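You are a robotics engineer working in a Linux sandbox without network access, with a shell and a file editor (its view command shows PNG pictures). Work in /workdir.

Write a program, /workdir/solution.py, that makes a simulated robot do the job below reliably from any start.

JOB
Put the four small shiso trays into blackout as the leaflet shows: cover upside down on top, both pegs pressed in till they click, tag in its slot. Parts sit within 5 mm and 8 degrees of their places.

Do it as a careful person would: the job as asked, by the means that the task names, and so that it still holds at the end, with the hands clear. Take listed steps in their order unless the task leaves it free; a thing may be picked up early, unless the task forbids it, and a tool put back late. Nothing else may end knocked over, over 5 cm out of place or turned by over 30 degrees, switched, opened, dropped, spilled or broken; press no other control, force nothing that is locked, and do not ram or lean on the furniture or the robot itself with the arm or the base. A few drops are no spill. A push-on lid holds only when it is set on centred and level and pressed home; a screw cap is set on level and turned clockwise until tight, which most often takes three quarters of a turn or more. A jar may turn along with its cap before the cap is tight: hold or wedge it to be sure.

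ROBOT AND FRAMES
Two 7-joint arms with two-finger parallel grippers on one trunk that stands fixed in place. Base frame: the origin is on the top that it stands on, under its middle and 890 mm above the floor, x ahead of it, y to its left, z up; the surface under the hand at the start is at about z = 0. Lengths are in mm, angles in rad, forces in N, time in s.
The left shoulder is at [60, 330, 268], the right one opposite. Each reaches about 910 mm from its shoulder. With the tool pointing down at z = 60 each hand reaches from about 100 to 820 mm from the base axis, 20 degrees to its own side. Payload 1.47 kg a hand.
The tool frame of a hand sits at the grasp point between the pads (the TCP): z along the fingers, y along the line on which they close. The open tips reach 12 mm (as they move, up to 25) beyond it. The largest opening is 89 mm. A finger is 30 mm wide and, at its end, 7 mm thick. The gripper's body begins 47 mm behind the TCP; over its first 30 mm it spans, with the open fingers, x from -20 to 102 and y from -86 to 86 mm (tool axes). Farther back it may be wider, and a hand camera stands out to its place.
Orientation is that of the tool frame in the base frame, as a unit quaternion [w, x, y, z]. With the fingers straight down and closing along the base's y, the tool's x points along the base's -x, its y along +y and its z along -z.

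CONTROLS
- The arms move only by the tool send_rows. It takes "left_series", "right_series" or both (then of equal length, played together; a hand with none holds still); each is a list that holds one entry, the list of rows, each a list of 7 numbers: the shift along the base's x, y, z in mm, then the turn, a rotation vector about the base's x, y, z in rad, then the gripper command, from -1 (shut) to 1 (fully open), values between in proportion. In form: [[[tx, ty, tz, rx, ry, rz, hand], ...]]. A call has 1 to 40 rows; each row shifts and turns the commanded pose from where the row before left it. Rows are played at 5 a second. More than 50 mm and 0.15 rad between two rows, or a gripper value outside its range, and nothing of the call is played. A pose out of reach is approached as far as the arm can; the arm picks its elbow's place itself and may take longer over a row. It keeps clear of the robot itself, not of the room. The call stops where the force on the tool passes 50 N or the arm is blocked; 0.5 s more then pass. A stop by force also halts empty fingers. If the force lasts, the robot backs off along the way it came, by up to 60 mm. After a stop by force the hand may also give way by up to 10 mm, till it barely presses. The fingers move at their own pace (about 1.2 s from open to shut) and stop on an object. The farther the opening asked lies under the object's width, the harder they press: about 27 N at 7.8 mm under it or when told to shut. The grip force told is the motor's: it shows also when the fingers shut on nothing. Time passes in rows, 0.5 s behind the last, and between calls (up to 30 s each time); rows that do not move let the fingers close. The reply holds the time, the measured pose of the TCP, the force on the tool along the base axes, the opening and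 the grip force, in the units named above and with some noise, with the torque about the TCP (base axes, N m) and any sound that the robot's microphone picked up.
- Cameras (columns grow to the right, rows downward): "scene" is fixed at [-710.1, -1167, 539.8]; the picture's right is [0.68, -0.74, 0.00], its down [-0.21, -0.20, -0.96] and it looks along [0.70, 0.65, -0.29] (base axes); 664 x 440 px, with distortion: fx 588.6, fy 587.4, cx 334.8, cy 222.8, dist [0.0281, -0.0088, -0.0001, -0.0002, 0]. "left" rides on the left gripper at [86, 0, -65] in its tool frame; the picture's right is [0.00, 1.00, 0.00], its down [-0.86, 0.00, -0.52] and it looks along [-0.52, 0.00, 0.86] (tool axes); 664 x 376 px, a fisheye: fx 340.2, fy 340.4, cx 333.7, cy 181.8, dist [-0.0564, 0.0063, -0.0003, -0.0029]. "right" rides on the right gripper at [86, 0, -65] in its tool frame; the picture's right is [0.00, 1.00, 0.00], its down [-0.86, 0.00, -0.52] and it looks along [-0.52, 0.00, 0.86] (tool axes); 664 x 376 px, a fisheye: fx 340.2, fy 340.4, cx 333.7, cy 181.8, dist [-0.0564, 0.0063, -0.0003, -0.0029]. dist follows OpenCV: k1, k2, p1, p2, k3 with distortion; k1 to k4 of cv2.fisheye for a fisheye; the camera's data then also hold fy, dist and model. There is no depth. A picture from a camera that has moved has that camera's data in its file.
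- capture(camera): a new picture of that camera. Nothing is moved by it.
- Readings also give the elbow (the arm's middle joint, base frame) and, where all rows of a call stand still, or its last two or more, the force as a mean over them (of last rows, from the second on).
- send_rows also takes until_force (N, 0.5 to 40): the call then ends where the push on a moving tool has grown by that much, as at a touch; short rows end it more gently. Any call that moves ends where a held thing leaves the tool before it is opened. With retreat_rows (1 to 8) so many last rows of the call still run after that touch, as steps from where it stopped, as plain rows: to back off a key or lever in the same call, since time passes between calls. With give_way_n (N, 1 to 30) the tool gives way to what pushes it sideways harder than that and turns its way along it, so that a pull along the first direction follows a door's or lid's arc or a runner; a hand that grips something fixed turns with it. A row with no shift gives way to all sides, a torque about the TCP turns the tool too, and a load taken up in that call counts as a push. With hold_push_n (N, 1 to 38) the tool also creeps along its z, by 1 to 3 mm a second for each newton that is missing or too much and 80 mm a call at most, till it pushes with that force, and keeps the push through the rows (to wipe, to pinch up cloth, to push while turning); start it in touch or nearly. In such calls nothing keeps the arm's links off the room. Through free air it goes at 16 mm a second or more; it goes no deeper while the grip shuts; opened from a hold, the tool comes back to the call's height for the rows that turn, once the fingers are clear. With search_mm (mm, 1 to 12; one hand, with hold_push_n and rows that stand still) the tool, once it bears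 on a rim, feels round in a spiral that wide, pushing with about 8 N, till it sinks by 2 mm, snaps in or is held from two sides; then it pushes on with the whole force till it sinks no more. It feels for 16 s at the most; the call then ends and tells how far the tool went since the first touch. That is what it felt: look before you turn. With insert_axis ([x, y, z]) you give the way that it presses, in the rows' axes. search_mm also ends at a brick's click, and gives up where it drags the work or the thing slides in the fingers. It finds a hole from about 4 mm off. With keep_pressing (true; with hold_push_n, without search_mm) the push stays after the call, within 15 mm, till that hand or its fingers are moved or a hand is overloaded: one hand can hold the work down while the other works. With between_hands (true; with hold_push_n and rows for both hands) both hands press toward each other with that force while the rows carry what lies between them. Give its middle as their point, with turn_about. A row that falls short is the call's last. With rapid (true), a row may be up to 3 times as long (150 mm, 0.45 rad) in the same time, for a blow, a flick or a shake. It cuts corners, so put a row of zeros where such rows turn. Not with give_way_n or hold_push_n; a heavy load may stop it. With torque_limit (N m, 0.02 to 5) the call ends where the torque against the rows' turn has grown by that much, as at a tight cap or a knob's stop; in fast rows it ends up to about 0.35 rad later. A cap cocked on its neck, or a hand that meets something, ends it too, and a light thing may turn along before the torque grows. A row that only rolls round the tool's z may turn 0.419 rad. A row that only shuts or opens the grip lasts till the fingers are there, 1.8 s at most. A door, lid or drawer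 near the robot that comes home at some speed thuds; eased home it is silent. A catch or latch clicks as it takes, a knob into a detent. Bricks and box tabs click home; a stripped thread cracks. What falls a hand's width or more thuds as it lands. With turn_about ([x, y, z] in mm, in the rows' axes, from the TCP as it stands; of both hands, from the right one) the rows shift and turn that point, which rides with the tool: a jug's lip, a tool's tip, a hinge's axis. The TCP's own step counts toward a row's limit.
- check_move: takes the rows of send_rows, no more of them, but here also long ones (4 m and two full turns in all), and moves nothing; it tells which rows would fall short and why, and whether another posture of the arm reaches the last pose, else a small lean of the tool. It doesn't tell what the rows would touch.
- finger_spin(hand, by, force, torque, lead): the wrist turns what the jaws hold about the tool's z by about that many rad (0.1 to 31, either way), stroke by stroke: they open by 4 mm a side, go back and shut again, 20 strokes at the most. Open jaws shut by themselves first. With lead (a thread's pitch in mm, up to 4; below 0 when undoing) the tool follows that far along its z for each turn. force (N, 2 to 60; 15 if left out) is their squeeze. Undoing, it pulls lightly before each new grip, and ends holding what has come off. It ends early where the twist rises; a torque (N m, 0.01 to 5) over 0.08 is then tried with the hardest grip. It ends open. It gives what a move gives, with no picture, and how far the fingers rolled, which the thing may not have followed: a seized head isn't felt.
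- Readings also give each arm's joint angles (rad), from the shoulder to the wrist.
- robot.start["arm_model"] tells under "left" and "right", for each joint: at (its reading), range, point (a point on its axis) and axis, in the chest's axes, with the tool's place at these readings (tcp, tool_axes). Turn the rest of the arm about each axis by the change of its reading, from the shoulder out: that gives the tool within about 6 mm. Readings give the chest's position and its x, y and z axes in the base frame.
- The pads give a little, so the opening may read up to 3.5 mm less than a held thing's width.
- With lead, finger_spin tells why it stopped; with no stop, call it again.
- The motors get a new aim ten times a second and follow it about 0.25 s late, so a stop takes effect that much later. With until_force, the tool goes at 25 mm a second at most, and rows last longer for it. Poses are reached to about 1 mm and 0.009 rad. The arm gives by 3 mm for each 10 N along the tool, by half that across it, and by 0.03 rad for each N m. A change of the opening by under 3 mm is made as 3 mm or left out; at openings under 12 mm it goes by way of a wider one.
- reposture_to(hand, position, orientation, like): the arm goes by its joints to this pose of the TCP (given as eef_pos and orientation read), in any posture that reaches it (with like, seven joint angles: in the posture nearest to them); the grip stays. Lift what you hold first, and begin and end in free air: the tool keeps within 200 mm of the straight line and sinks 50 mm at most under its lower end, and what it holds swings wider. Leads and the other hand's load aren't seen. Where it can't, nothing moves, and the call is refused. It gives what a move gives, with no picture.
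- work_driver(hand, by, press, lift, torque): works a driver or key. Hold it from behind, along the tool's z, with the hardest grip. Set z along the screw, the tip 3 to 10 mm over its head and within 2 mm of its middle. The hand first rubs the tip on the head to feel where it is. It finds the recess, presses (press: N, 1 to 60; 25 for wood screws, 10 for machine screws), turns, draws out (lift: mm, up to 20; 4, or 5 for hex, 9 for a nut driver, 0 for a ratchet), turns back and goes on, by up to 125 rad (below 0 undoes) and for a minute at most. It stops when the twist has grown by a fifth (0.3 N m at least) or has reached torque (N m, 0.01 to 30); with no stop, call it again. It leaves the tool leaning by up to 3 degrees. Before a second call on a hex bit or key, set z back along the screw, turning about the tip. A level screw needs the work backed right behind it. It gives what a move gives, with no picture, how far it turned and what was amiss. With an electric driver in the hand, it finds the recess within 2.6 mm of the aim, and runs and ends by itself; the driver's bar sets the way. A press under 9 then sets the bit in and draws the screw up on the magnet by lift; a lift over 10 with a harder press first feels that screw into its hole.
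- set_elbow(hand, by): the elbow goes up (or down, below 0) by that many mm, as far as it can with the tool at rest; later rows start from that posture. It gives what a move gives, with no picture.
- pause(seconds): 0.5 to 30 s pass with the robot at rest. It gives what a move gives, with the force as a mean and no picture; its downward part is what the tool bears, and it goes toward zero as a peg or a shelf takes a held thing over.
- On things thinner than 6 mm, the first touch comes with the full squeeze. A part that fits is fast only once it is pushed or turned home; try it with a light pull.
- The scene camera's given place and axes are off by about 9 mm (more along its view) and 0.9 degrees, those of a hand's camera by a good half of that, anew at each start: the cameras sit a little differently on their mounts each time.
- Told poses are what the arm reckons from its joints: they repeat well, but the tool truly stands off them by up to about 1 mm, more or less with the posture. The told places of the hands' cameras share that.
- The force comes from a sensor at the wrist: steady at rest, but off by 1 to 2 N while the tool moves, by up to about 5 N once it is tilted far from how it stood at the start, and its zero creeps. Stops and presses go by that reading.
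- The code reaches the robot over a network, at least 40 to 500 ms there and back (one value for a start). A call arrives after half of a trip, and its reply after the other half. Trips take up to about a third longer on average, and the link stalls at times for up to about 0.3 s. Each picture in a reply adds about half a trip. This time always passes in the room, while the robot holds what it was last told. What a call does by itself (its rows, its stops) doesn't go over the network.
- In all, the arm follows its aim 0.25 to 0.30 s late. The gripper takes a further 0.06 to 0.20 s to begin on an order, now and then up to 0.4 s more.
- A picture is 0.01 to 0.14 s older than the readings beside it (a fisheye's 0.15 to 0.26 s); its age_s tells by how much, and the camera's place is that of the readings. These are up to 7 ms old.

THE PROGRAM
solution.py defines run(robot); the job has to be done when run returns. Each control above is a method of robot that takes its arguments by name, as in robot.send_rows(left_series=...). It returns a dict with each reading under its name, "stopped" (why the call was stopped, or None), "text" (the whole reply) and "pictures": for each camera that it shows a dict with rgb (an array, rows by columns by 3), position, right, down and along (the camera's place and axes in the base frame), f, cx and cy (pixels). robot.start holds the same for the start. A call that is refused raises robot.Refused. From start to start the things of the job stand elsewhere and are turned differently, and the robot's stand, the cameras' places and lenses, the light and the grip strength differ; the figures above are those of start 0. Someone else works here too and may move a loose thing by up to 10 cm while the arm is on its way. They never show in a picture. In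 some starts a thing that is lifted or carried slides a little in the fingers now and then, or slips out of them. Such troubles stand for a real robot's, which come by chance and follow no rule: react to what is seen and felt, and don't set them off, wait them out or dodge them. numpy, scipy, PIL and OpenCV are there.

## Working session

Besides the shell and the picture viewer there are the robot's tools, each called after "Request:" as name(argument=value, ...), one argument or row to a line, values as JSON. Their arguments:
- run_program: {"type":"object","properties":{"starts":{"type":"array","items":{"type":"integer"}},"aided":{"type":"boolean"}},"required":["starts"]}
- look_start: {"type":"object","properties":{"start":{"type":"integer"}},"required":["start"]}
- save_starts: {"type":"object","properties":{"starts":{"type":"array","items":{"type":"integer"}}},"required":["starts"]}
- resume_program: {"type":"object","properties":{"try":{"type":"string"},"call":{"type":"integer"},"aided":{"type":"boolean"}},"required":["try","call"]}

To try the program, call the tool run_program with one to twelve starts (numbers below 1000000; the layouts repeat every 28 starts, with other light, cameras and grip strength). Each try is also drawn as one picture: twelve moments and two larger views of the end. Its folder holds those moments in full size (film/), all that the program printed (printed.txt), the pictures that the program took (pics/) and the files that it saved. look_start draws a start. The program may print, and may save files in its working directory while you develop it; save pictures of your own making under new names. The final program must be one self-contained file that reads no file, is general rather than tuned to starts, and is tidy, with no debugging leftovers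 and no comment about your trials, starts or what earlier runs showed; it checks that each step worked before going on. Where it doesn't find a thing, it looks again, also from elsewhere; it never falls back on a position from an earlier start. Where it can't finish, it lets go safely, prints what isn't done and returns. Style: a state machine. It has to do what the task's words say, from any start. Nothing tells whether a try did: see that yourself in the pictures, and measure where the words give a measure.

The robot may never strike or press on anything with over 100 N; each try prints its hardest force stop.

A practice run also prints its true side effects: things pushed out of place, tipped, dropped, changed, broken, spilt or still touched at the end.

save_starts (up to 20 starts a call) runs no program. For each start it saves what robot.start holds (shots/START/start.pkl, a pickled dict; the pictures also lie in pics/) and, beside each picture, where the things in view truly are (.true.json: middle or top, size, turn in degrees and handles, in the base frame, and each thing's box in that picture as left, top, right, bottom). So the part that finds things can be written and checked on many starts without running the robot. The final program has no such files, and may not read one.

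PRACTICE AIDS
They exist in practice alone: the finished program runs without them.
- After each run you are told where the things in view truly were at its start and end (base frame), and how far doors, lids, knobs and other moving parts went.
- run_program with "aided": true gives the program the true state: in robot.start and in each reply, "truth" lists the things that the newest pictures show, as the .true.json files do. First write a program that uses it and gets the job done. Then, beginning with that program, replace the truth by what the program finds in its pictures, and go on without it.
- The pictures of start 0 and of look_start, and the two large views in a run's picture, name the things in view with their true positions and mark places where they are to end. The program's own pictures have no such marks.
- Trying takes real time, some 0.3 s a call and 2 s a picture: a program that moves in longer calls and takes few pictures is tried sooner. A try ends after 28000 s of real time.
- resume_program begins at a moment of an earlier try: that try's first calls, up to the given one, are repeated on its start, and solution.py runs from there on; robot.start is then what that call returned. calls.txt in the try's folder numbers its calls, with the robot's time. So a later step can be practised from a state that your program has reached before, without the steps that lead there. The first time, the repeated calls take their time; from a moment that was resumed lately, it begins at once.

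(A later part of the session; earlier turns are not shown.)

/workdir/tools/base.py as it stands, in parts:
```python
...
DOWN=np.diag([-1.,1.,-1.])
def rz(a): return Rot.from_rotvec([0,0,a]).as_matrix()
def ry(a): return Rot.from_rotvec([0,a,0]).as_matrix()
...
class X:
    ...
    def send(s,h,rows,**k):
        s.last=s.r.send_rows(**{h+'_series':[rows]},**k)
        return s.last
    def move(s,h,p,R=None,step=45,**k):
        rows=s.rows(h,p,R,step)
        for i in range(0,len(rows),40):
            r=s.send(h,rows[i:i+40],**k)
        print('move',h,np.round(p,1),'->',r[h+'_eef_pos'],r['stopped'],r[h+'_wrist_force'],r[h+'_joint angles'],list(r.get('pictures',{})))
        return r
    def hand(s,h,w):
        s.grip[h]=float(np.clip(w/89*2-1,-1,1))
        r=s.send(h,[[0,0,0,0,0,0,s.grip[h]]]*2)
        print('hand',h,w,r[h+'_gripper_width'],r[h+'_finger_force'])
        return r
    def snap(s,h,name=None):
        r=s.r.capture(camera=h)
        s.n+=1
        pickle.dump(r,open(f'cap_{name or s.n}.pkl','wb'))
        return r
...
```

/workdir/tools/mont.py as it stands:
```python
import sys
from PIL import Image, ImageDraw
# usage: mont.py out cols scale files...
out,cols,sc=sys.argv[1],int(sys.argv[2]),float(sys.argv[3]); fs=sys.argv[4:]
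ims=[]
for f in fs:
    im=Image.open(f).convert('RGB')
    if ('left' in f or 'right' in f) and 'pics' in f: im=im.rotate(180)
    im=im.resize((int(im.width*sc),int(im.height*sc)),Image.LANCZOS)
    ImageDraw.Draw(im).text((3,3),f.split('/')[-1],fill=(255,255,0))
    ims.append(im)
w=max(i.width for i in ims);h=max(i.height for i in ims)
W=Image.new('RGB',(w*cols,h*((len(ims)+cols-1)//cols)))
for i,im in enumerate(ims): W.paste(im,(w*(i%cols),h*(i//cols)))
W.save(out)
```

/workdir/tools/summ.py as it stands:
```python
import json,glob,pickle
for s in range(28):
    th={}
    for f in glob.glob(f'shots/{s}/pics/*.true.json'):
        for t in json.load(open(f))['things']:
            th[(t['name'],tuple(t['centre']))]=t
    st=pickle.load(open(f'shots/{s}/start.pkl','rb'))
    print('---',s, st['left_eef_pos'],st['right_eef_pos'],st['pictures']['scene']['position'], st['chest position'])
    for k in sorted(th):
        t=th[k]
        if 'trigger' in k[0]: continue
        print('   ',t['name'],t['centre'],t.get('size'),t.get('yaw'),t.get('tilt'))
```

View /workdir/view/a.png

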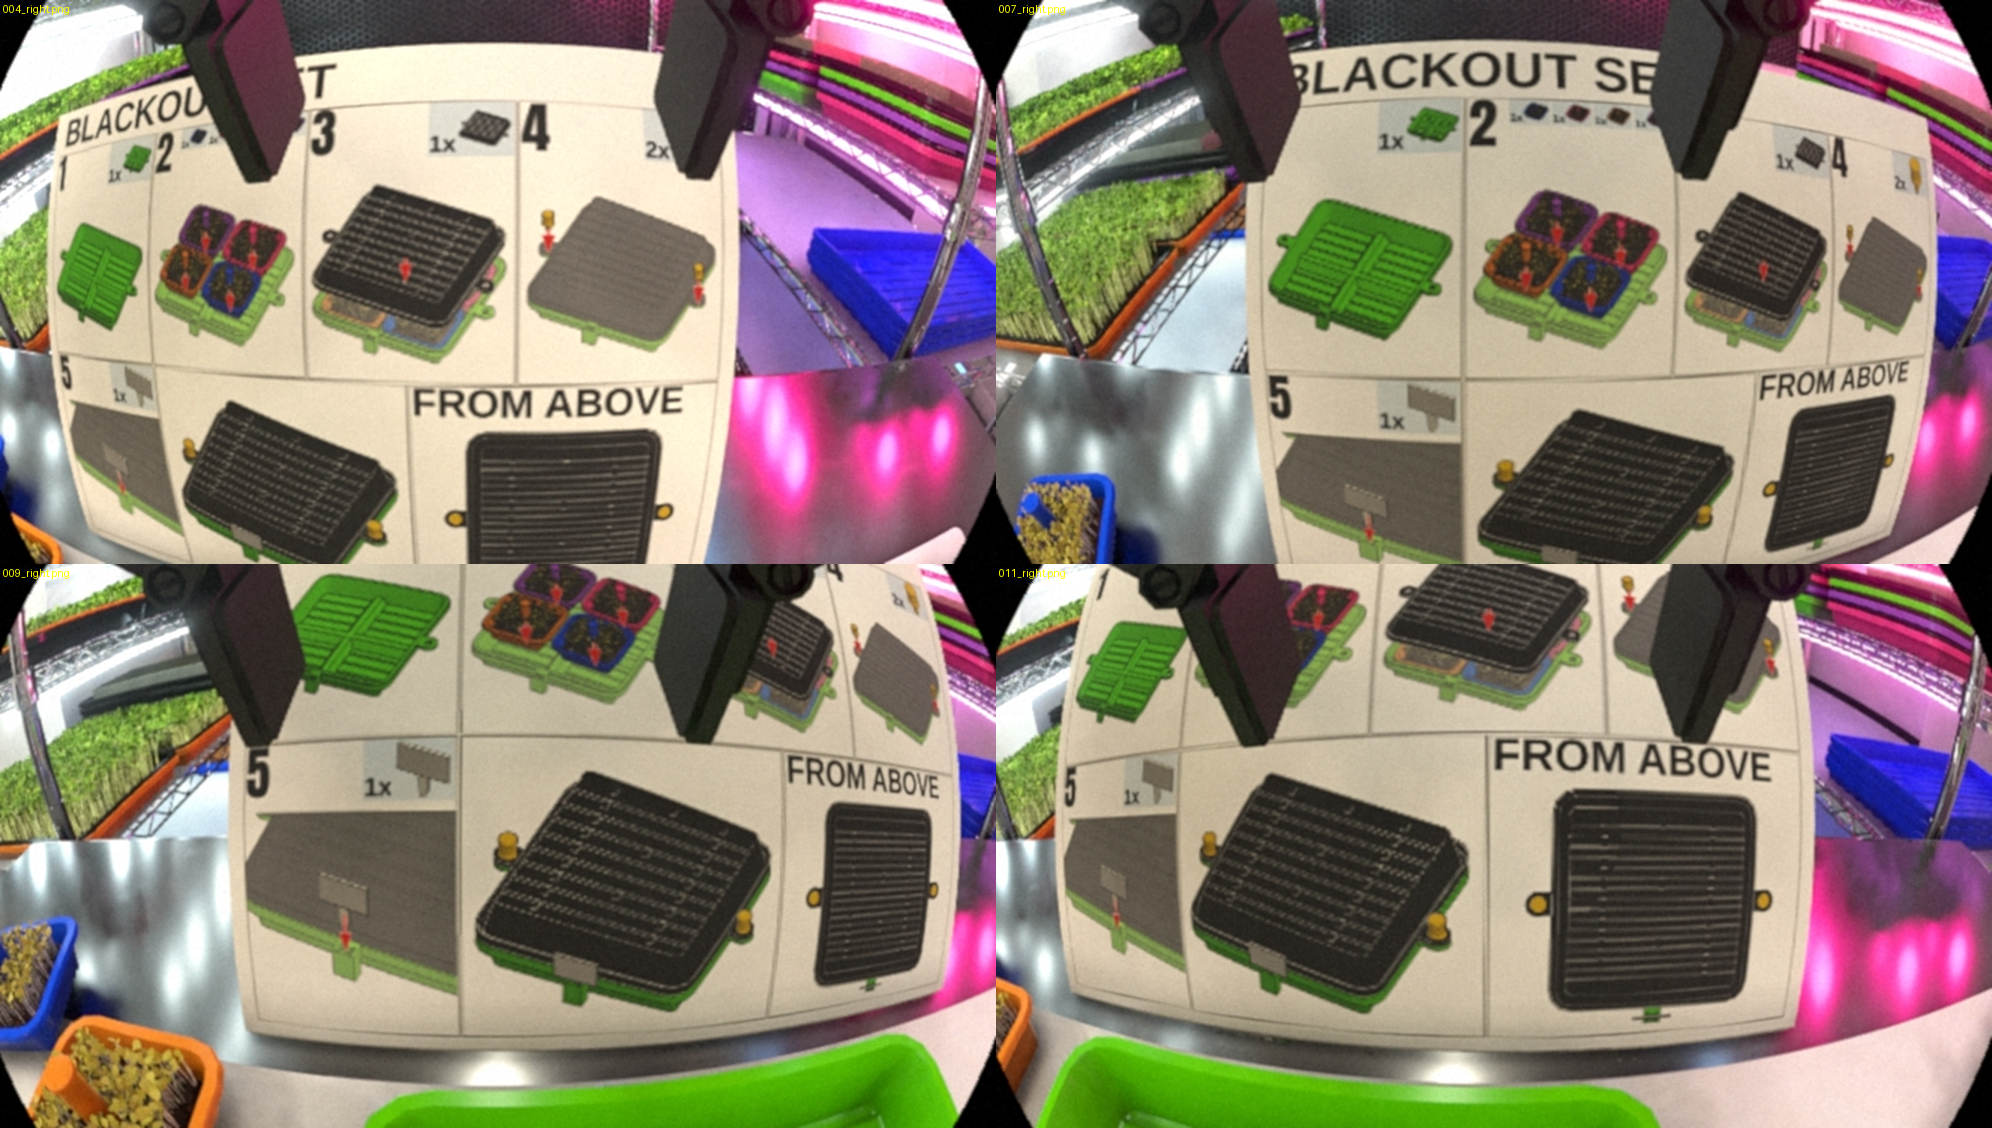

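View /workdir/view/b.png

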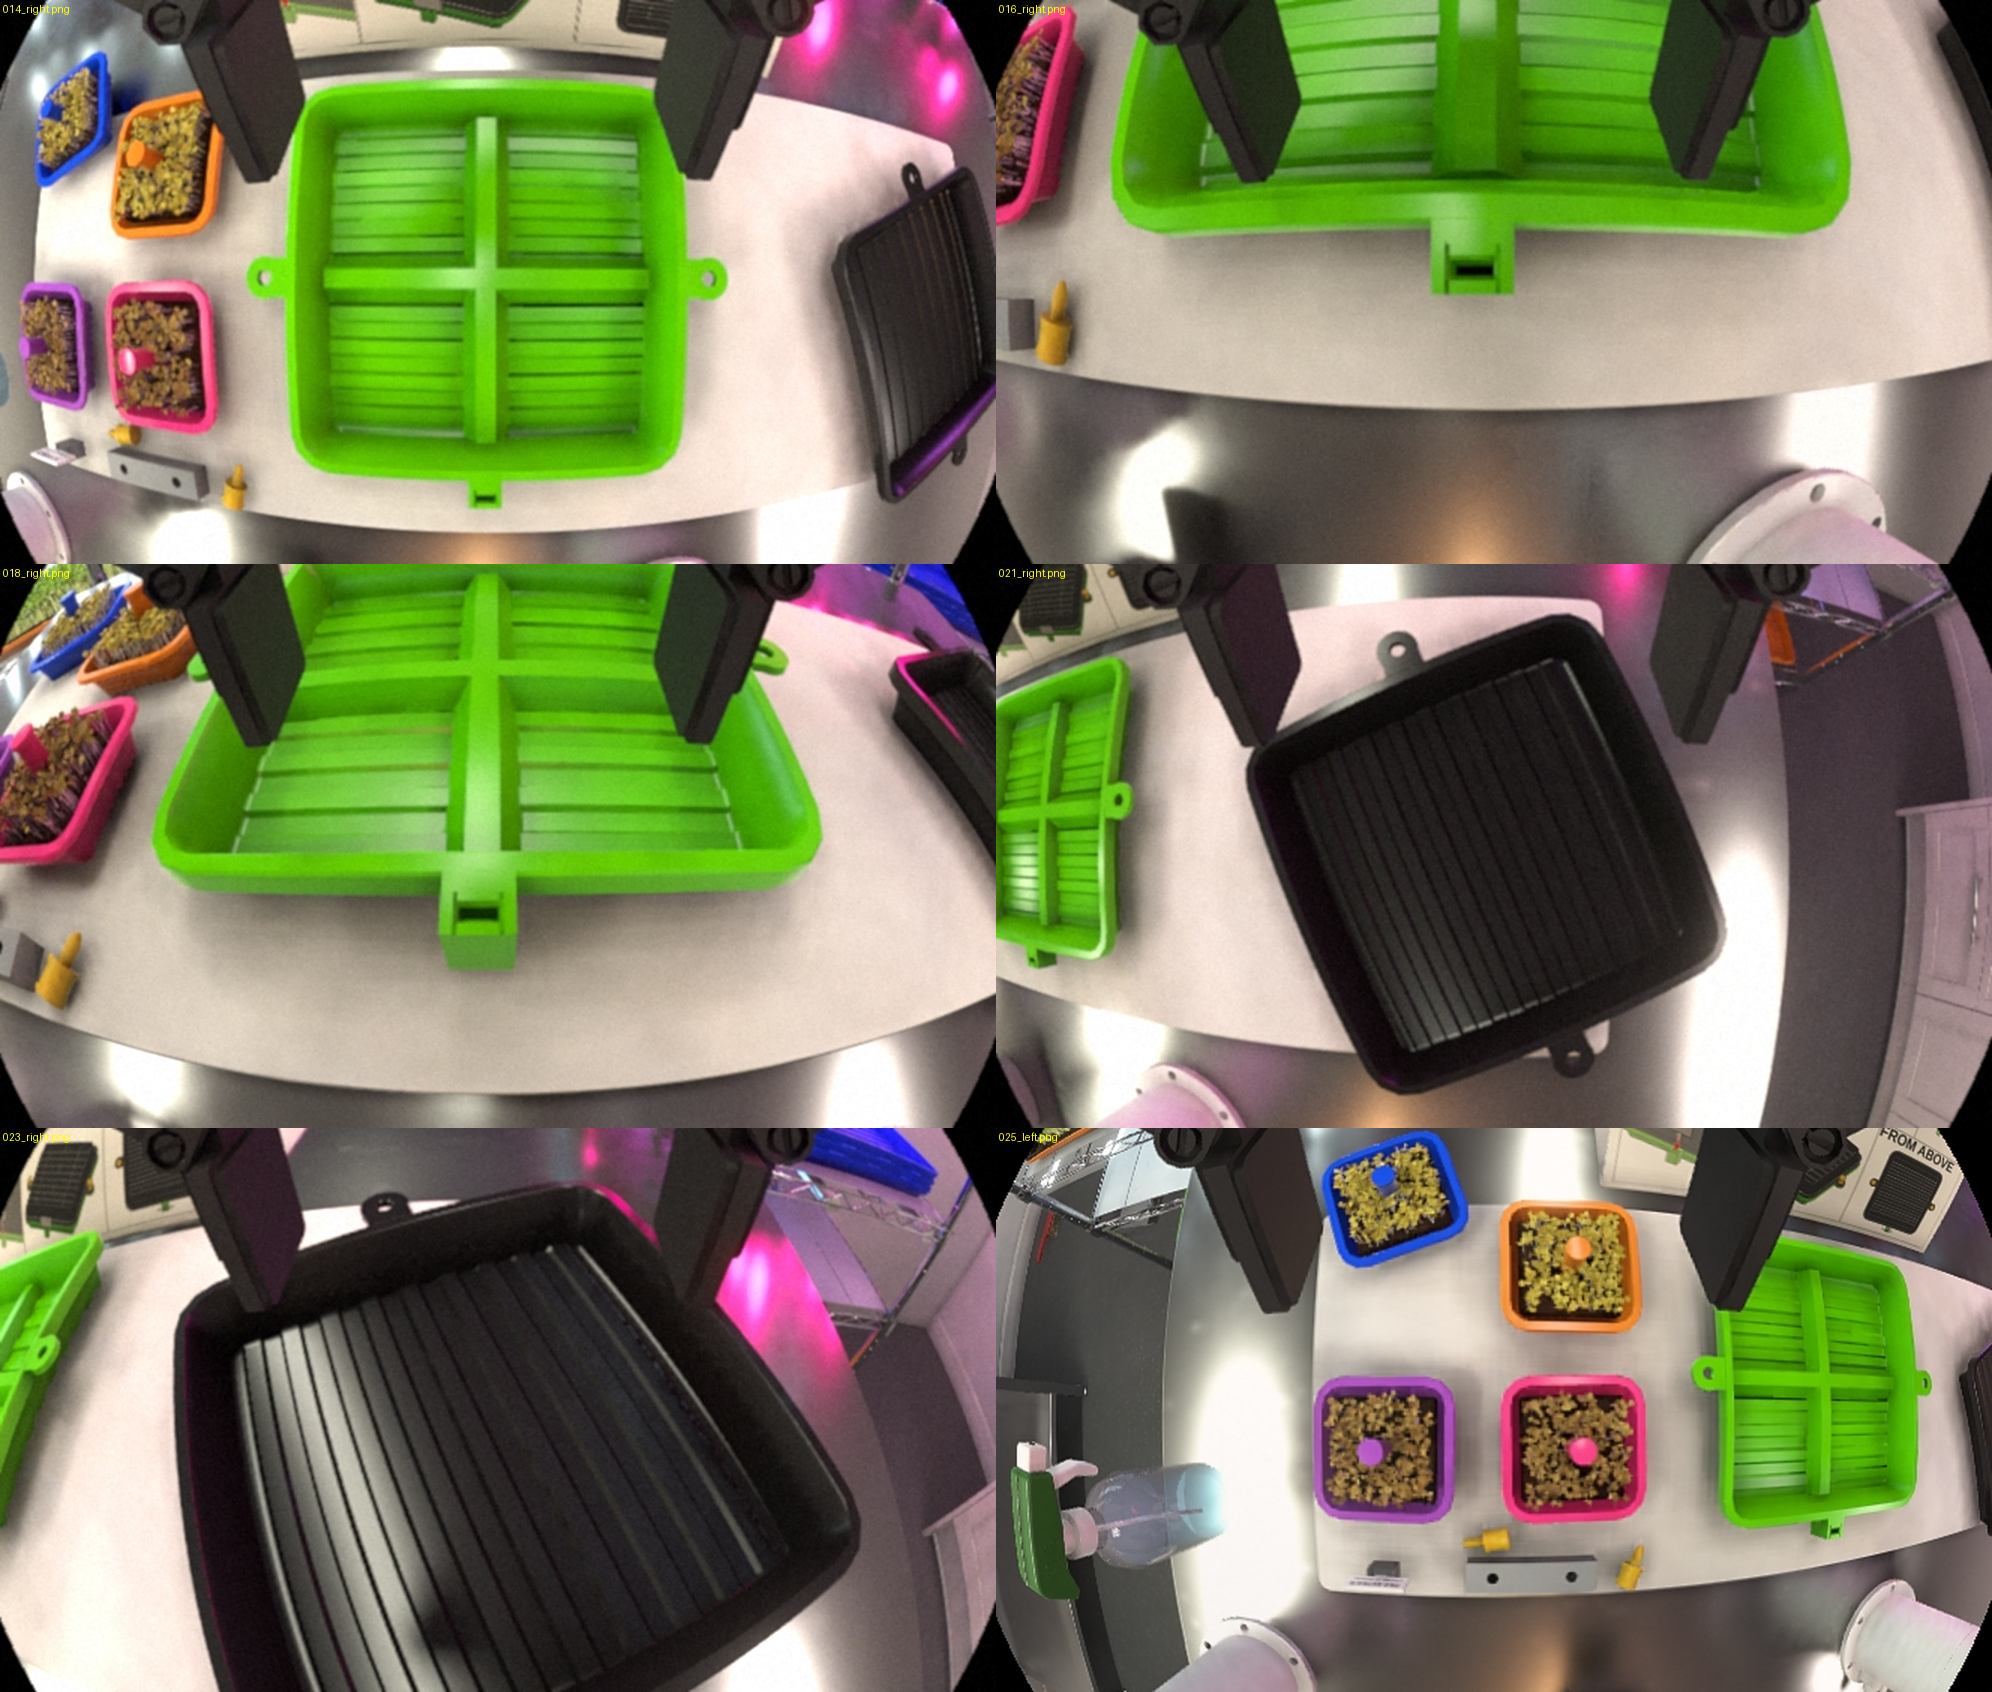

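View /workdir/view/c.png

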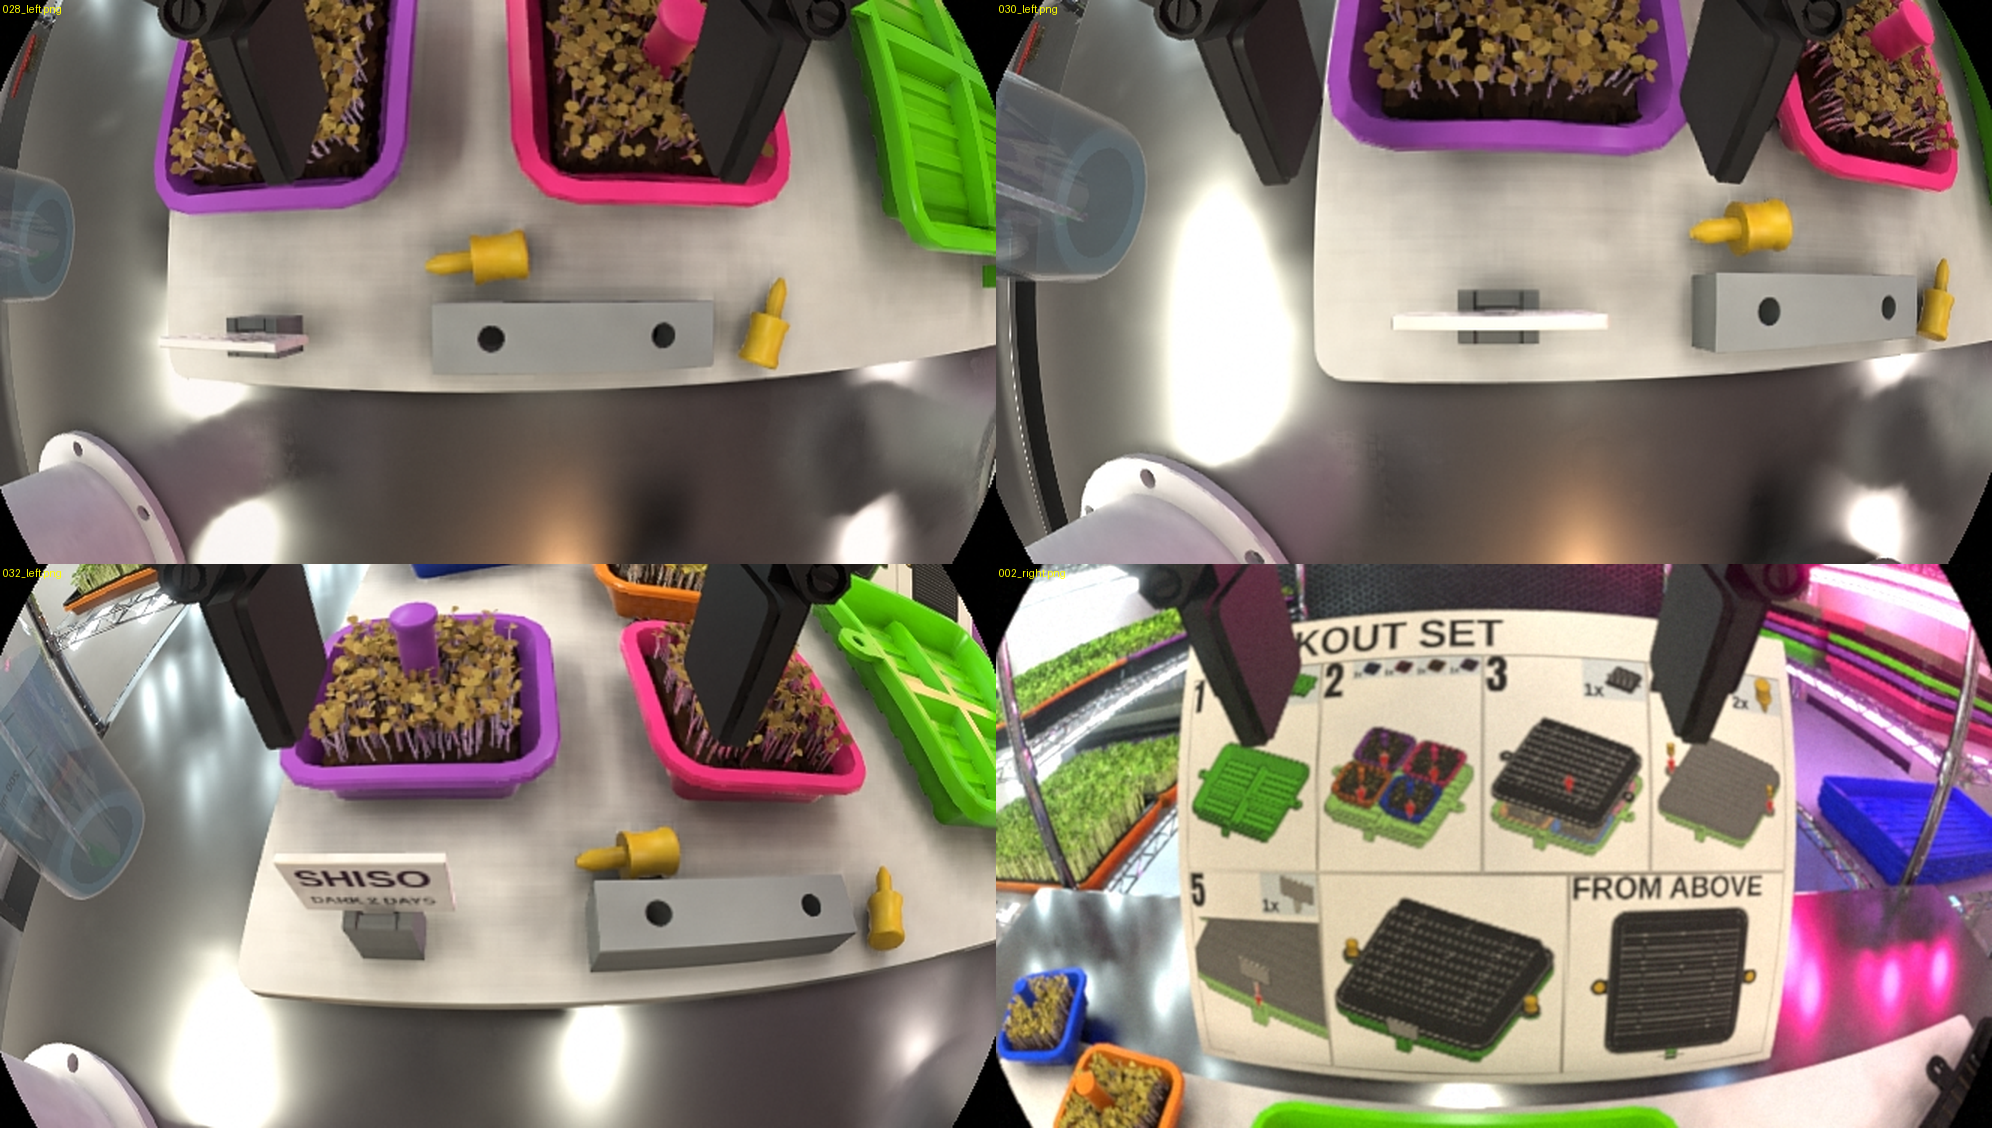

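```bash
cd /workdir; cat > tools/cam.py <<'E'
import numpy as np, cv2
def project(p,P):
    P=np.asarray(P,float)-np.asarray(p['position'])
    M=np.array([p['right'],p['down'],p['along']])
    q=P@M.T
    d=p['dist']
    if p['model']=='fisheye':
        r=np.hypot(q[...,0],q[...,1])+1e-12
        th=np.arctan2(r,q[...,2]); t2=th*th
        td=th*(1+t2*(d[0]+t2*(d[1]+t2*(d[2]+t2*d[3]))))
        x,y=q[...,0]/r*td,q[...,1]/r*td
    else:
        x,y=q[...,0]/q[...,2],q[...,1]/q[...,2]; r2=x*x+y*y
        k=1+r2*(d[0]+r2*(d[1]+r2*d[4]))
        x,y=x*k+2*d[2]*x*y+d[3]*(r2+2*x*x),y*k+d[2]*(r2+2*y*y)+2*d[3]*x*y
    return np.stack([p['f']*x+p['cx'],p['fy']*y+p['cy']],-1)
def plane(p,o,u,v,w,h,res):
    a=(np.arange(int(w/res))+.5)*res-w/2; b=(np.arange(int(h/res))+.5)*res-h/2
    P=np.asarray(o,float)+a[None,:,None]*np.asarray(u,float)+b[:,None,None]*np.asarray(v,float)
    m=project(p,P).astype(np.float32)
    return cv2.remap(p['rgb'],m[...,0],m[...,1],cv2.INTER_CUBIC)
def top(p,x,y,z,w,h,res): return plane(p,[x,y,z],[0,-1,0],[-1,0,0],w,h,res)
E
cat > tools/leaf.py <<'E'
import sys; sys.path.insert(0,'tools')
from cam import *
import pickle,json,glob
from PIL import Image
tiles=[]
for s in range(28):
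    st=pickle.load(open(f'shots/{s}/start.pkl','rb'))
    L=[t for f in glob.glob(f'shots/{s}/pics/*.true.json') for t in json.load(open(f))['things'] if 'leaflet' in t['name']][0]
    c=np.array(L['centre'])
    a=np.radians(20)
    row=[]
    for cam in ['right','left','scene']:
        row.append(plane(st['pictures'][cam],c+[-40,55,30],[0,-1,0],[-np.sin(a),0,-np.cos(a)],150,130,1))
    t=np.hstack(row); cv2.putText(t,str(s),(2,14),0,.5,(255,0,0),2); tiles.append(t)
W=np.vstack([np.hstack(tiles[i:i+4]) for i in range(0,28,4)])
Image.fromarray(W).save('view/a.png')
E
python3 tools/leaf.py
```

```text
(no output)
```

View /workdir/view/a.png

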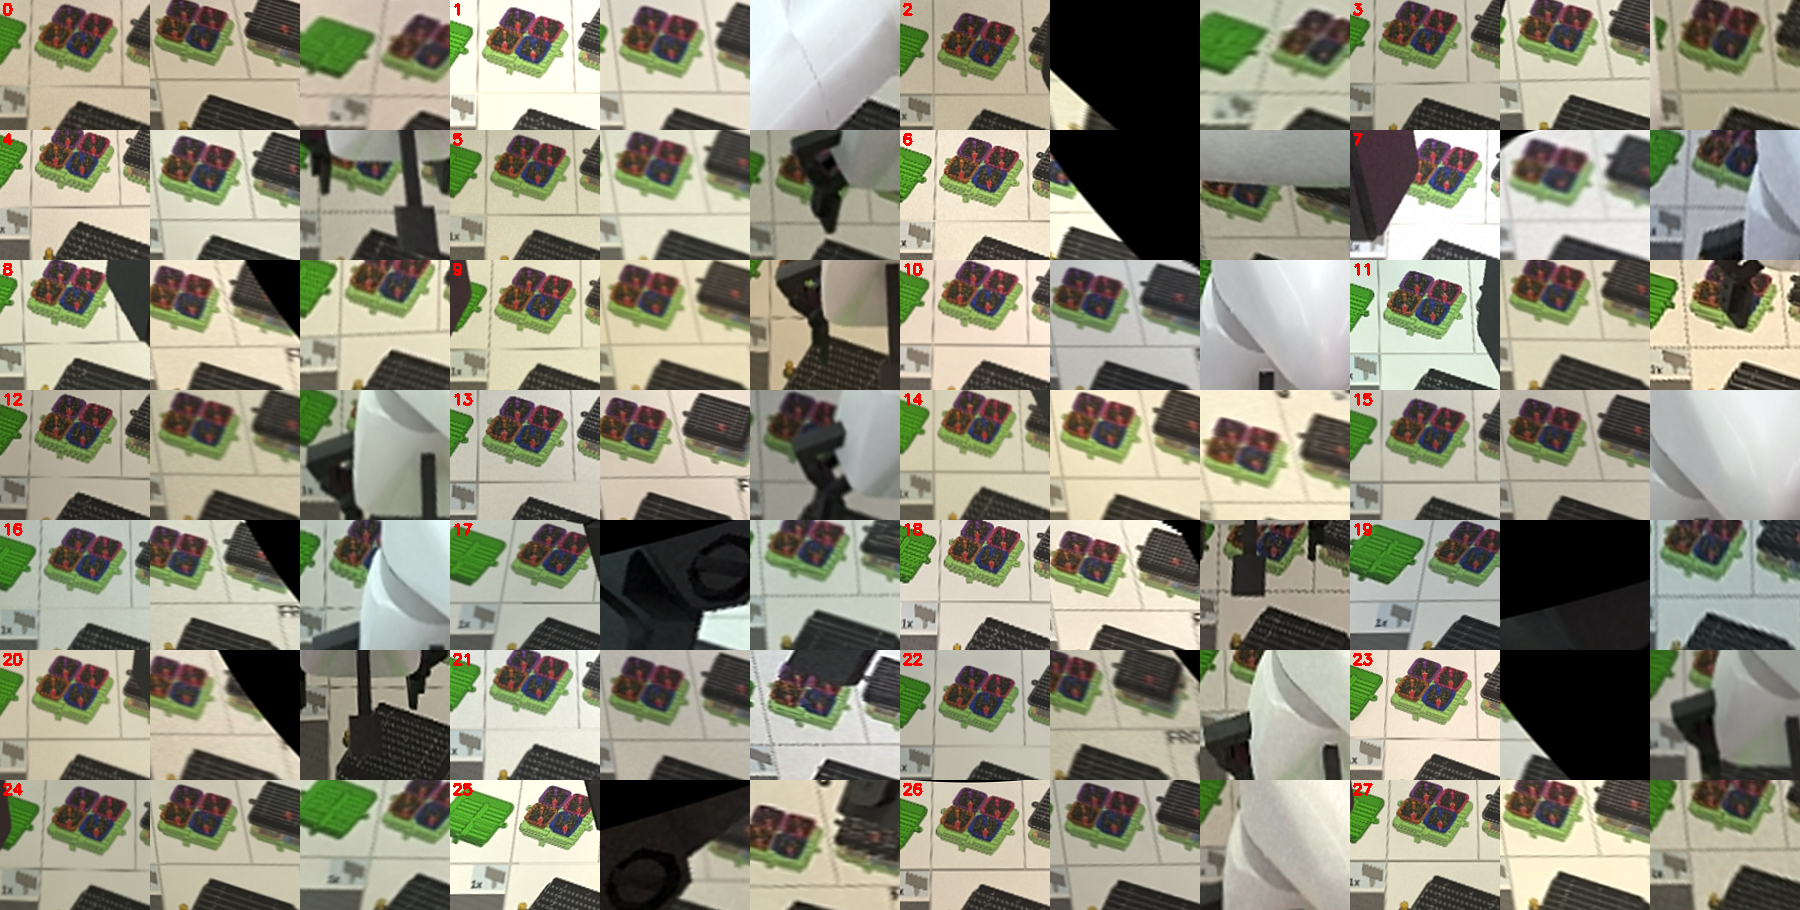

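```bash
cd /workdir
cat tools/base.py > solution.py; cat >> solution.py <<'E'
def run(robot):
    x=X(robot)
    G=np.array([335,-191,48.])
    h='right'
    def view(h,tgt,dist,yaw,pitch,name=None):
        # pitch: optical axis from vertical (deg), yaw of tool
        R=rz(yaw*D)@ry((31.2-pitch)*D)@DOWN
        al=R@np.array([-0.518,0,0.855])
        cam=np.array(tgt,float)-al*dist
        x.move(h,cam-R@np.array([86,0,-65.]),R)
        r=x.snap(h)
        pickle.dump({k:v for k,v in x.last.items()},open(f'pose_{x.n}.pkl','wb'))
    view(h,G,300,0,0)
    view(h,G,300,-45,10)
    view(h,G,300,-90,0)
    view(h,G,300,-90,25)
    view(h,G,300,-135,10)
    view(h,G,300,-180,0)
    view(h,G+[0,135,0],130,-180,0)
    view(h,G+[0,-135,0],130,-180,0)
    view(h,G+[-120,0,0],130,-180,0)
    view(h,G,330,-90,0)
    # low side views of the green tray's left side and corner
    x.move(h,[300,-380,200],rz(-90*D)@DOWN)
    view(h,[330,-470,30],170,-90,55)
    view(h,[230,-470,30],170,-120,55)
    x.move(h,[300,-400,200],rz(-90*D)@DOWN)
    # finger tip length by opening
    for w in [89,70,50,30,16,0]:
        x.move(h,[210,-380,45],rz(-90*D)@DOWN)
        x.hand(h,w)
        x.snap(h)
        pickle.dump({k:v for k,v in x.last.items()},open(f'pose_{x.n}.pkl','wb'))
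        r=x.send(h,[[0,0,-2,0,0,0,x.grip[h]]]*20,until_force=3)
        print('touch',w,r[h+'_gripper_width'],r[h+'_eef_pos'],r[h+'_wrist_force'],r['stopped'])
    print(r['text'])
    x.move(h,[210,-380,200],rz(-90*D)@DOWN)
    print(robot.check_move(right_series=[[[0,0,0,0,0,3,1],[700,0,0,0,0,0,1]]]))
    print(robot.check_move(right_series=[[[0,100,0,0,0,0,1]]]))
E
```

```text
(no output)
```

Request:
run_program(
  starts=[0],
  aided=true,
)

```text
start 0: the program ran to its end; ended at 56 s after 53 calls; force stops 0; side effects: none; picture: runs/005_start0/film.png
truly, at the start (base frame, mm): square watering tray middle [326.0, -191.0, 28.0], turned -90.0 degrees; small shiso tray middle [280.0, 184.0, 40.0], turned -91.0 degrees; small shiso tray middle [418.0, 44.0, 40.0], turned 0.0 degrees; small shiso tray middle [280.0, 44.0, 40.0], turned 91.0 degrees; small shiso tray middle [479.0, 182.0, 40.0], turned 108.0 degrees; square cover tray middle [295.0, -588.0, 28.0], turned -157.0 degrees; crop tag middle [182.0, 189.0, 37.0], turned -90.0 degrees; rim peg middle [185.0, -7.0, 17.0], turned 174.0 degrees; rim peg middle [209.0, 110.0, 17.0], turned -83.0 degrees; misting bottle trigger middle [269.0, 358.0, 184.0], turned to -0.0 degrees (shut 0.0, open 20.0); tray work board middle [319.0, -211.0, 17.0], turned -90.0 degrees; misting bottle middle [239.0, 363.0, 114.0], turned 170.0 degrees; blackout leaflet middle [595.0, -203.0, 133.0], turned -91.0 degrees
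truly, at the end (base frame, mm): square watering tray middle [263.0, -346.0, 28.0], turned -75.0 degrees; small shiso tray middle [280.0, 184.0, 40.0], turned -91.0 degrees; small shiso tray middle [418.0, 44.0, 40.0], turned 0.0 degrees; small shiso tray middle [280.0, 44.0, 40.0], turned 91.0 degrees; small shiso tray middle [479.0, 182.0, 40.0], turned 108.0 degrees; square cover tray middle [298.0, -615.0, 28.0], turned -163.0 degrees; crop tag middle [182.0, 190.0, 37.0], turned -90.0 degrees; rim peg middle [184.0, -10.0, 17.0], turned -110.0 degrees; rim peg middle [212.0, 110.0, 17.0], turned 6.0 degrees; misting bottle trigger middle [269.0, 358.0, 184.0], turned to -0.0 degrees (shut 0.0, open 20.0); tray work board middle [319.0, -211.0, 17.0], turned -90.0 degrees; misting bottle middle [239.0, 363.0, 114.0], turned 170.0 degrees; blackout leaflet middle [595.0, -203.0, 133.0], turned -91.0 degrees
truly, parts that move: misting bottle trigger turns from 0 (shut) to 20 (open) degrees: -0 at the start, -0 to -0 on the way, -0 at the end
': [0.0, 20.0]}, {'name': 'tray work board', 'centre': [319.0, -211.0, 17.0], 'size': [920.0, 320.0, 34.0], 'yaw': -90.0, 'tilt': 0, 'foot_top_z': [0.0, 34.0]}, {'name': 'misting bottle', 'centre': [239.0, 363.0, 114.0], 'size': [98.0, 72.0, 229.0], 'yaw': 170.0, 'tilt': 0, 'foot_top_z': [0.0, 229.0]}, {'name': 'blackout leaflet', 'centre': [595.0, -203.0, 133.0], 'size': [420.0, 193.0, 265.0], 'yaw': -91.0, 'tilt': 0, 'foot_top_z': [0.0, 265.0]}], 'pictures': {}}
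{'stopped': None, 'text': 'every row is in reach', 'every row is in reach': '', 'truth': [{'name': 'square watering tray', 'centre': [263.0, -346.0, 28.0], 'size': [294.0, 258.0, 40.0], 'yaw': -75.0, 'tilt': 0, 'foot_top_z': [8.0, 48.0]}, {'name': 'small shiso tray', 'centre': [280.0, 184.0, 40.0], 'size': [107.0, 107.0, 63.0], 'yaw': -91.0, 'tilt': 0, 'foot_top_z': [8.0, 71.0]}, {'name': 'small shiso tray', 'centre': [418.0, 44.0, 40.0], 'size': [107.0, 107.0, 63.0], 'yaw': 0.0, 'tilt': 0, 'foot_top_z': [8.0, 71.0]}, {'name': 'small shiso tray', 'centre': [280.0, 44.0, 40.0], 'size': [107.0, 107.0, 63.0], 'yaw': 91.0, 'tilt': 0, 'foot_top_z': [8.0, 71.0]}, {'name': 'small shiso tray', 'centre': [479.0, 182.0, 40.0], 'size': [107.0, 107.0, 63.0], 'yaw': 108.0, 'tilt': 0, 'foot_top_z': [8.0, 71.0]}, {'name': 'square cover tray', 'centre': [298.0, -615.0, 28.0], 'size': [294.0, 240.0, 40.0], 'yaw': -163.0, 'tilt': 0, 'foot_top_z': [8.0, 48.0]}, {'name': 'crop tag', 'centre': [182.0, 190.0, 37.0], 'size': [46.0, 3.0, 50.0], 'yaw': -90.0, 'tilt': 0, 'foot_top_z': [12.0, 62.0]}, {'name': 'rim peg', 'centre': [184.0, -10.0, 17.0], 'size': [18.0, 18.0, 36.0], 'yaw': -110.0, 'tilt': 90, 'foot_top_z': [6.0, 28.0]}, {'name': 'rim peg', 'centre': [212.0, 110.0, 17.0], 'size': [18.0, 18.0, 36.0], 'yaw': 6.0, 'tilt': 90, 'foot_top_z': [6.0, 28.0]}, {'name': 'misting bottle trigger', 'centre': [269.0, 358.0, 184.0], 'handles': [[275.0, 357.0, 179.0]], 'moves': 'turns', 'axis': [0.17, 0.98, 0.0], 'pivot': [265.0, 359.0, 203.0], 'now': -0.0, 'shut_open': [0.0, 20.0]}, {'name': 'tray work board', 'centre': [319.0, -211.0, 17.0], 'size': [920.0, 320.0, 34.0], 'yaw': -90.0, 'tilt': 0, 'foot_top_z': [0.0, 34.0]}, {'name': 'misting bottle', 'centre': [239.0, 363.0, 114.0], 'size': [98.0, 72.0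, 229.0], 'yaw': 170.0, 'tilt': 0, 'foot_top_z': [0.0, 229.0]}, {'name': 'blackout leaflet', 'centre': [595.0, -203.0, 133.0], 'size': [420.0, 193.0, 265.0], 'yaw': -91.0, 'tilt': 0, 'foot_top_z': [0.0, 265.0]}], 'pictures': {}}
```

```bash
cd /workdir; cut -c1-220 runs/005_start0/printed.txt | grep -v "^left_"
```

```text
move right [ 374.8 -191.   247.8] -> [374.6, -190.8, 247.9] None [0.0, 0.1, -0.3] [1.016, -0.002, -0.714, 1.977, 0.157, 1.684, -2.864] []
move right [ 338.2 -194.2  251.6] -> [338.3, -194.3, 251.7] None [0.2, 0.1, 0.3] [0.864, -0.499, -0.546, 2.386, 0.089, 1.344, -1.988] []
move right [ 335.  -230.8  247.8] -> [334.7, -230.5, 247.5] None [0.2, 0.0, 0.1] [0.538, -0.805, -0.497, 2.684, 0.211, 1.107, -1.497] []
move right [ 335.  -142.7  245.9] -> [335.5, -142.9, 245.6] None [0.5, 0.3, 0.3] [0.597, -0.527, -0.051, 2.492, 0.072, 1.124, -1.045] []
move right [ 331.8 -194.2  251.6] -> [331.5, -194.8, 251.9] None [-0.4, 0.2, 0.0] [0.363, -0.922, 0.007, 2.798, 0.188, 0.93, -0.503] []
move right [ 295.2 -191.   247.8] -> [294.8, -191.0, 247.3] None [-0.4, 1.0, -0.7] [0.222, -1.318, 0.536, 2.953, 0.316, 0.967, 0.387] []
move right [295.1 -56.   77.8] -> [294.9, -55.9, 78.4] None [-0.8, 0.7, 0.0] [-0.222, -0.62, 1.515, 2.847, 0.459, 0.211, 0.881] []
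move right [ 295.1 -326.    77.8] -> [295.0, -199.7, 77.4] None [-0.1, 0.0, -0.1] [0.71, -0.621, -0.302, 3.163, -1.424, 0.384, 1.726] []
move right [ 175.1 -191.    77.8] -> [295.5, -199.3, 77.5] None [-0.2, -0.1, 0.1] [0.714, -0.618, -0.297, 3.159, -1.419, 0.387, 1.728] []
move right [ 335.  -230.8  277.7] -> [295.4, -199.3, 77.5] None [-0.1, 0.0, -0.1] [0.714, -0.618, -0.297, 3.159, -1.419, 0.386, 1.728] []
move right [ 300 -380  200] -> [295.4, -199.3, 77.5] None [-0.1, -0.1, 0.0] [0.714, -0.618, -0.297, 3.159, -1.419, 0.386, 1.728] []
move right [ 330.  -435.7  102.7] -> [295.4, -199.3, 77.5] None [0.0, -0.2, -0.1] [0.714, -0.618, -0.297, 3.159, -1.419, 0.386, 1.728] []
move right [ 247.2 -440.3  102.7] -> [295.4, -199.3, 77.5] None [0.0, 0.0, 0.0] [0.714, -0.618, -0.297, 3.159, -1.419, 0.386, 1.728] []
move right [ 300 -400  200] -> [295.4, -199.3, 77.5] None [0.0, 0.0, 0.0] [0.714, -0.618, -0.297, 3.159, -1.419, 0.386, 1.728] []
move right [ 210 -380   45] -> [295.4, -199.3, 77.5] None [0.0, -0.2, 0.0] [0.714, -0.618, -0.297, 3.159, -1.419, 0.386, 1.728] []
hand right 89 88.9 0.0
touch 89 88.9 [295.8, -199.5, 37.7] [-0.2, -0.3, 0.1] None
move right [ 210 -380   45] -> [226.6, -343.9, 43.7] None [0.4, 0.0, 0.5] [-0.384, -0.18, 0.038, 2.868, -2.868, -0.401, 1.281] []
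hand right 70 71.8 3.1
touch 70 70.7 [223.7, -343.6, 45.1] [-0.1, -0.2, 3.1] stopped in row 3 (right hand): the force on the tool changed by as much as was asked; the commanded pose now lies on the row's line, as far along as the tool got
move right [ 210 -380   45] -> [210.4, -379.1, 44.5] None [2.8, 2.3, 1.3] [-0.524, -0.126, 0.173, 2.815, -3.081, -0.456, 1.166] []
hand right 50 51.4 2.0
touch 50 51.1 [208.6, -380.0, 47.1] [-0.1, 1.0, 4.4] stopped in row 2 (right hand): the force on the tool changed by as much as was asked; the commanded pose now lies on the row's line, as far along as the tool got
move right [ 210 -380   45] -> [209.8, -380.2, 47.4] None [-3.2, -0.4, 11.3] [-0.546, -0.147, 0.19, 2.82, -3.075, -0.464, 1.159] []
hand right 30 32.5 6.3
touch 30 30.1 [206.1, -379.9, 50.5] [0.2, -0.5, 2.0] stopped in row 2 (right hand): the force on the tool changed by as much as was asked; the commanded pose now lies on the row's line, as far along as the tool got
move right [ 210 -380   45] -> [206.9, -380.0, 50.2] None [-7.9, -4.7, 19.4] [-0.555, -0.145, 0.204, 2.812, -3.086, -0.489, 1.166] []
hand right 16 16.4 0.1
touch 16 16.1 [209.3, -380.6, 51.1] [-0.2, -0.2, 0.6] stopped in row 2 (right hand): the force on the tool changed by as much as was asked; the commanded pose now lies on the row's line, as far along as the tool got
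move right [ 210 -380   45] -> [209.7, -380.6, 51.0] None [-3.6, -2.9, 18.3] [-0.557, -0.15, 0.201, 2.81, -3.079, -0.487, 1.159] []
hand right 0 0.0 20.9
touch 0 0.0 [210.3, -380.4, 50.3] [0.1, 0.0, 0.4] stopped in row 2 (right hand): the force on the tool changed by as much as was asked; the commanded pose now lies on the row's line, as far along as the tool got
t: 54.5
right_eef_pos: [210.3, -380.4, 50.3]
right_orientation: [0.0, 0.707, 0.707, 0.004]
right_wrist_force: [0.1, 0.0, 0.4]
right_moment: [-0.03, 0.0, 0.01]
right_gripper_width: 0.0
right_finger_force: 21.8
right_joint angles: [-0.569, -0.157, 0.195, 2.817, -3.06, -0.478, 1.122]
right_elbow: [70.1, -324.0, 564.9]
right joints allow a turn about the tool's z of: [2.443, -0.698]
chest position: [0.3, -0.1, 268.1]
chest axes: [[1.0, 0.0, 0.0], [0.0, 1.0, 0.0], [0.0, 0.0, 1.0]]
stopped in row 2 (right hand): the force on the tool changed by as much as was asked; the commanded pose now lies on the row's line, as far along as the tool got
move right [ 210 -380  200] -> [209.6, -379.8, 199.4] None [0.0, -0.2, 0.0] [-0.576, -0.539, 0.169, 2.616, -3.051, -1.063, 1.094] []
{'stopped': None, 'text': "right hand would fall short: row 1, 2 (row 1: the arm would meet the robot's body; short by 0.0 mm and 2.478 rad; no clear posture reaches the last pose from here)", 'right hand would fall shor
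{'stopped': None, 'text': 'every row is in reach', 'every row is in reach': '', 'truth': [{'name': 'square watering tray', 'centre': [263.0, -346.0, 28.0], 'size': [294.0, 258.0, 40.0], 'yaw': -75.0, 'tilt': 0, 'foot_top
```

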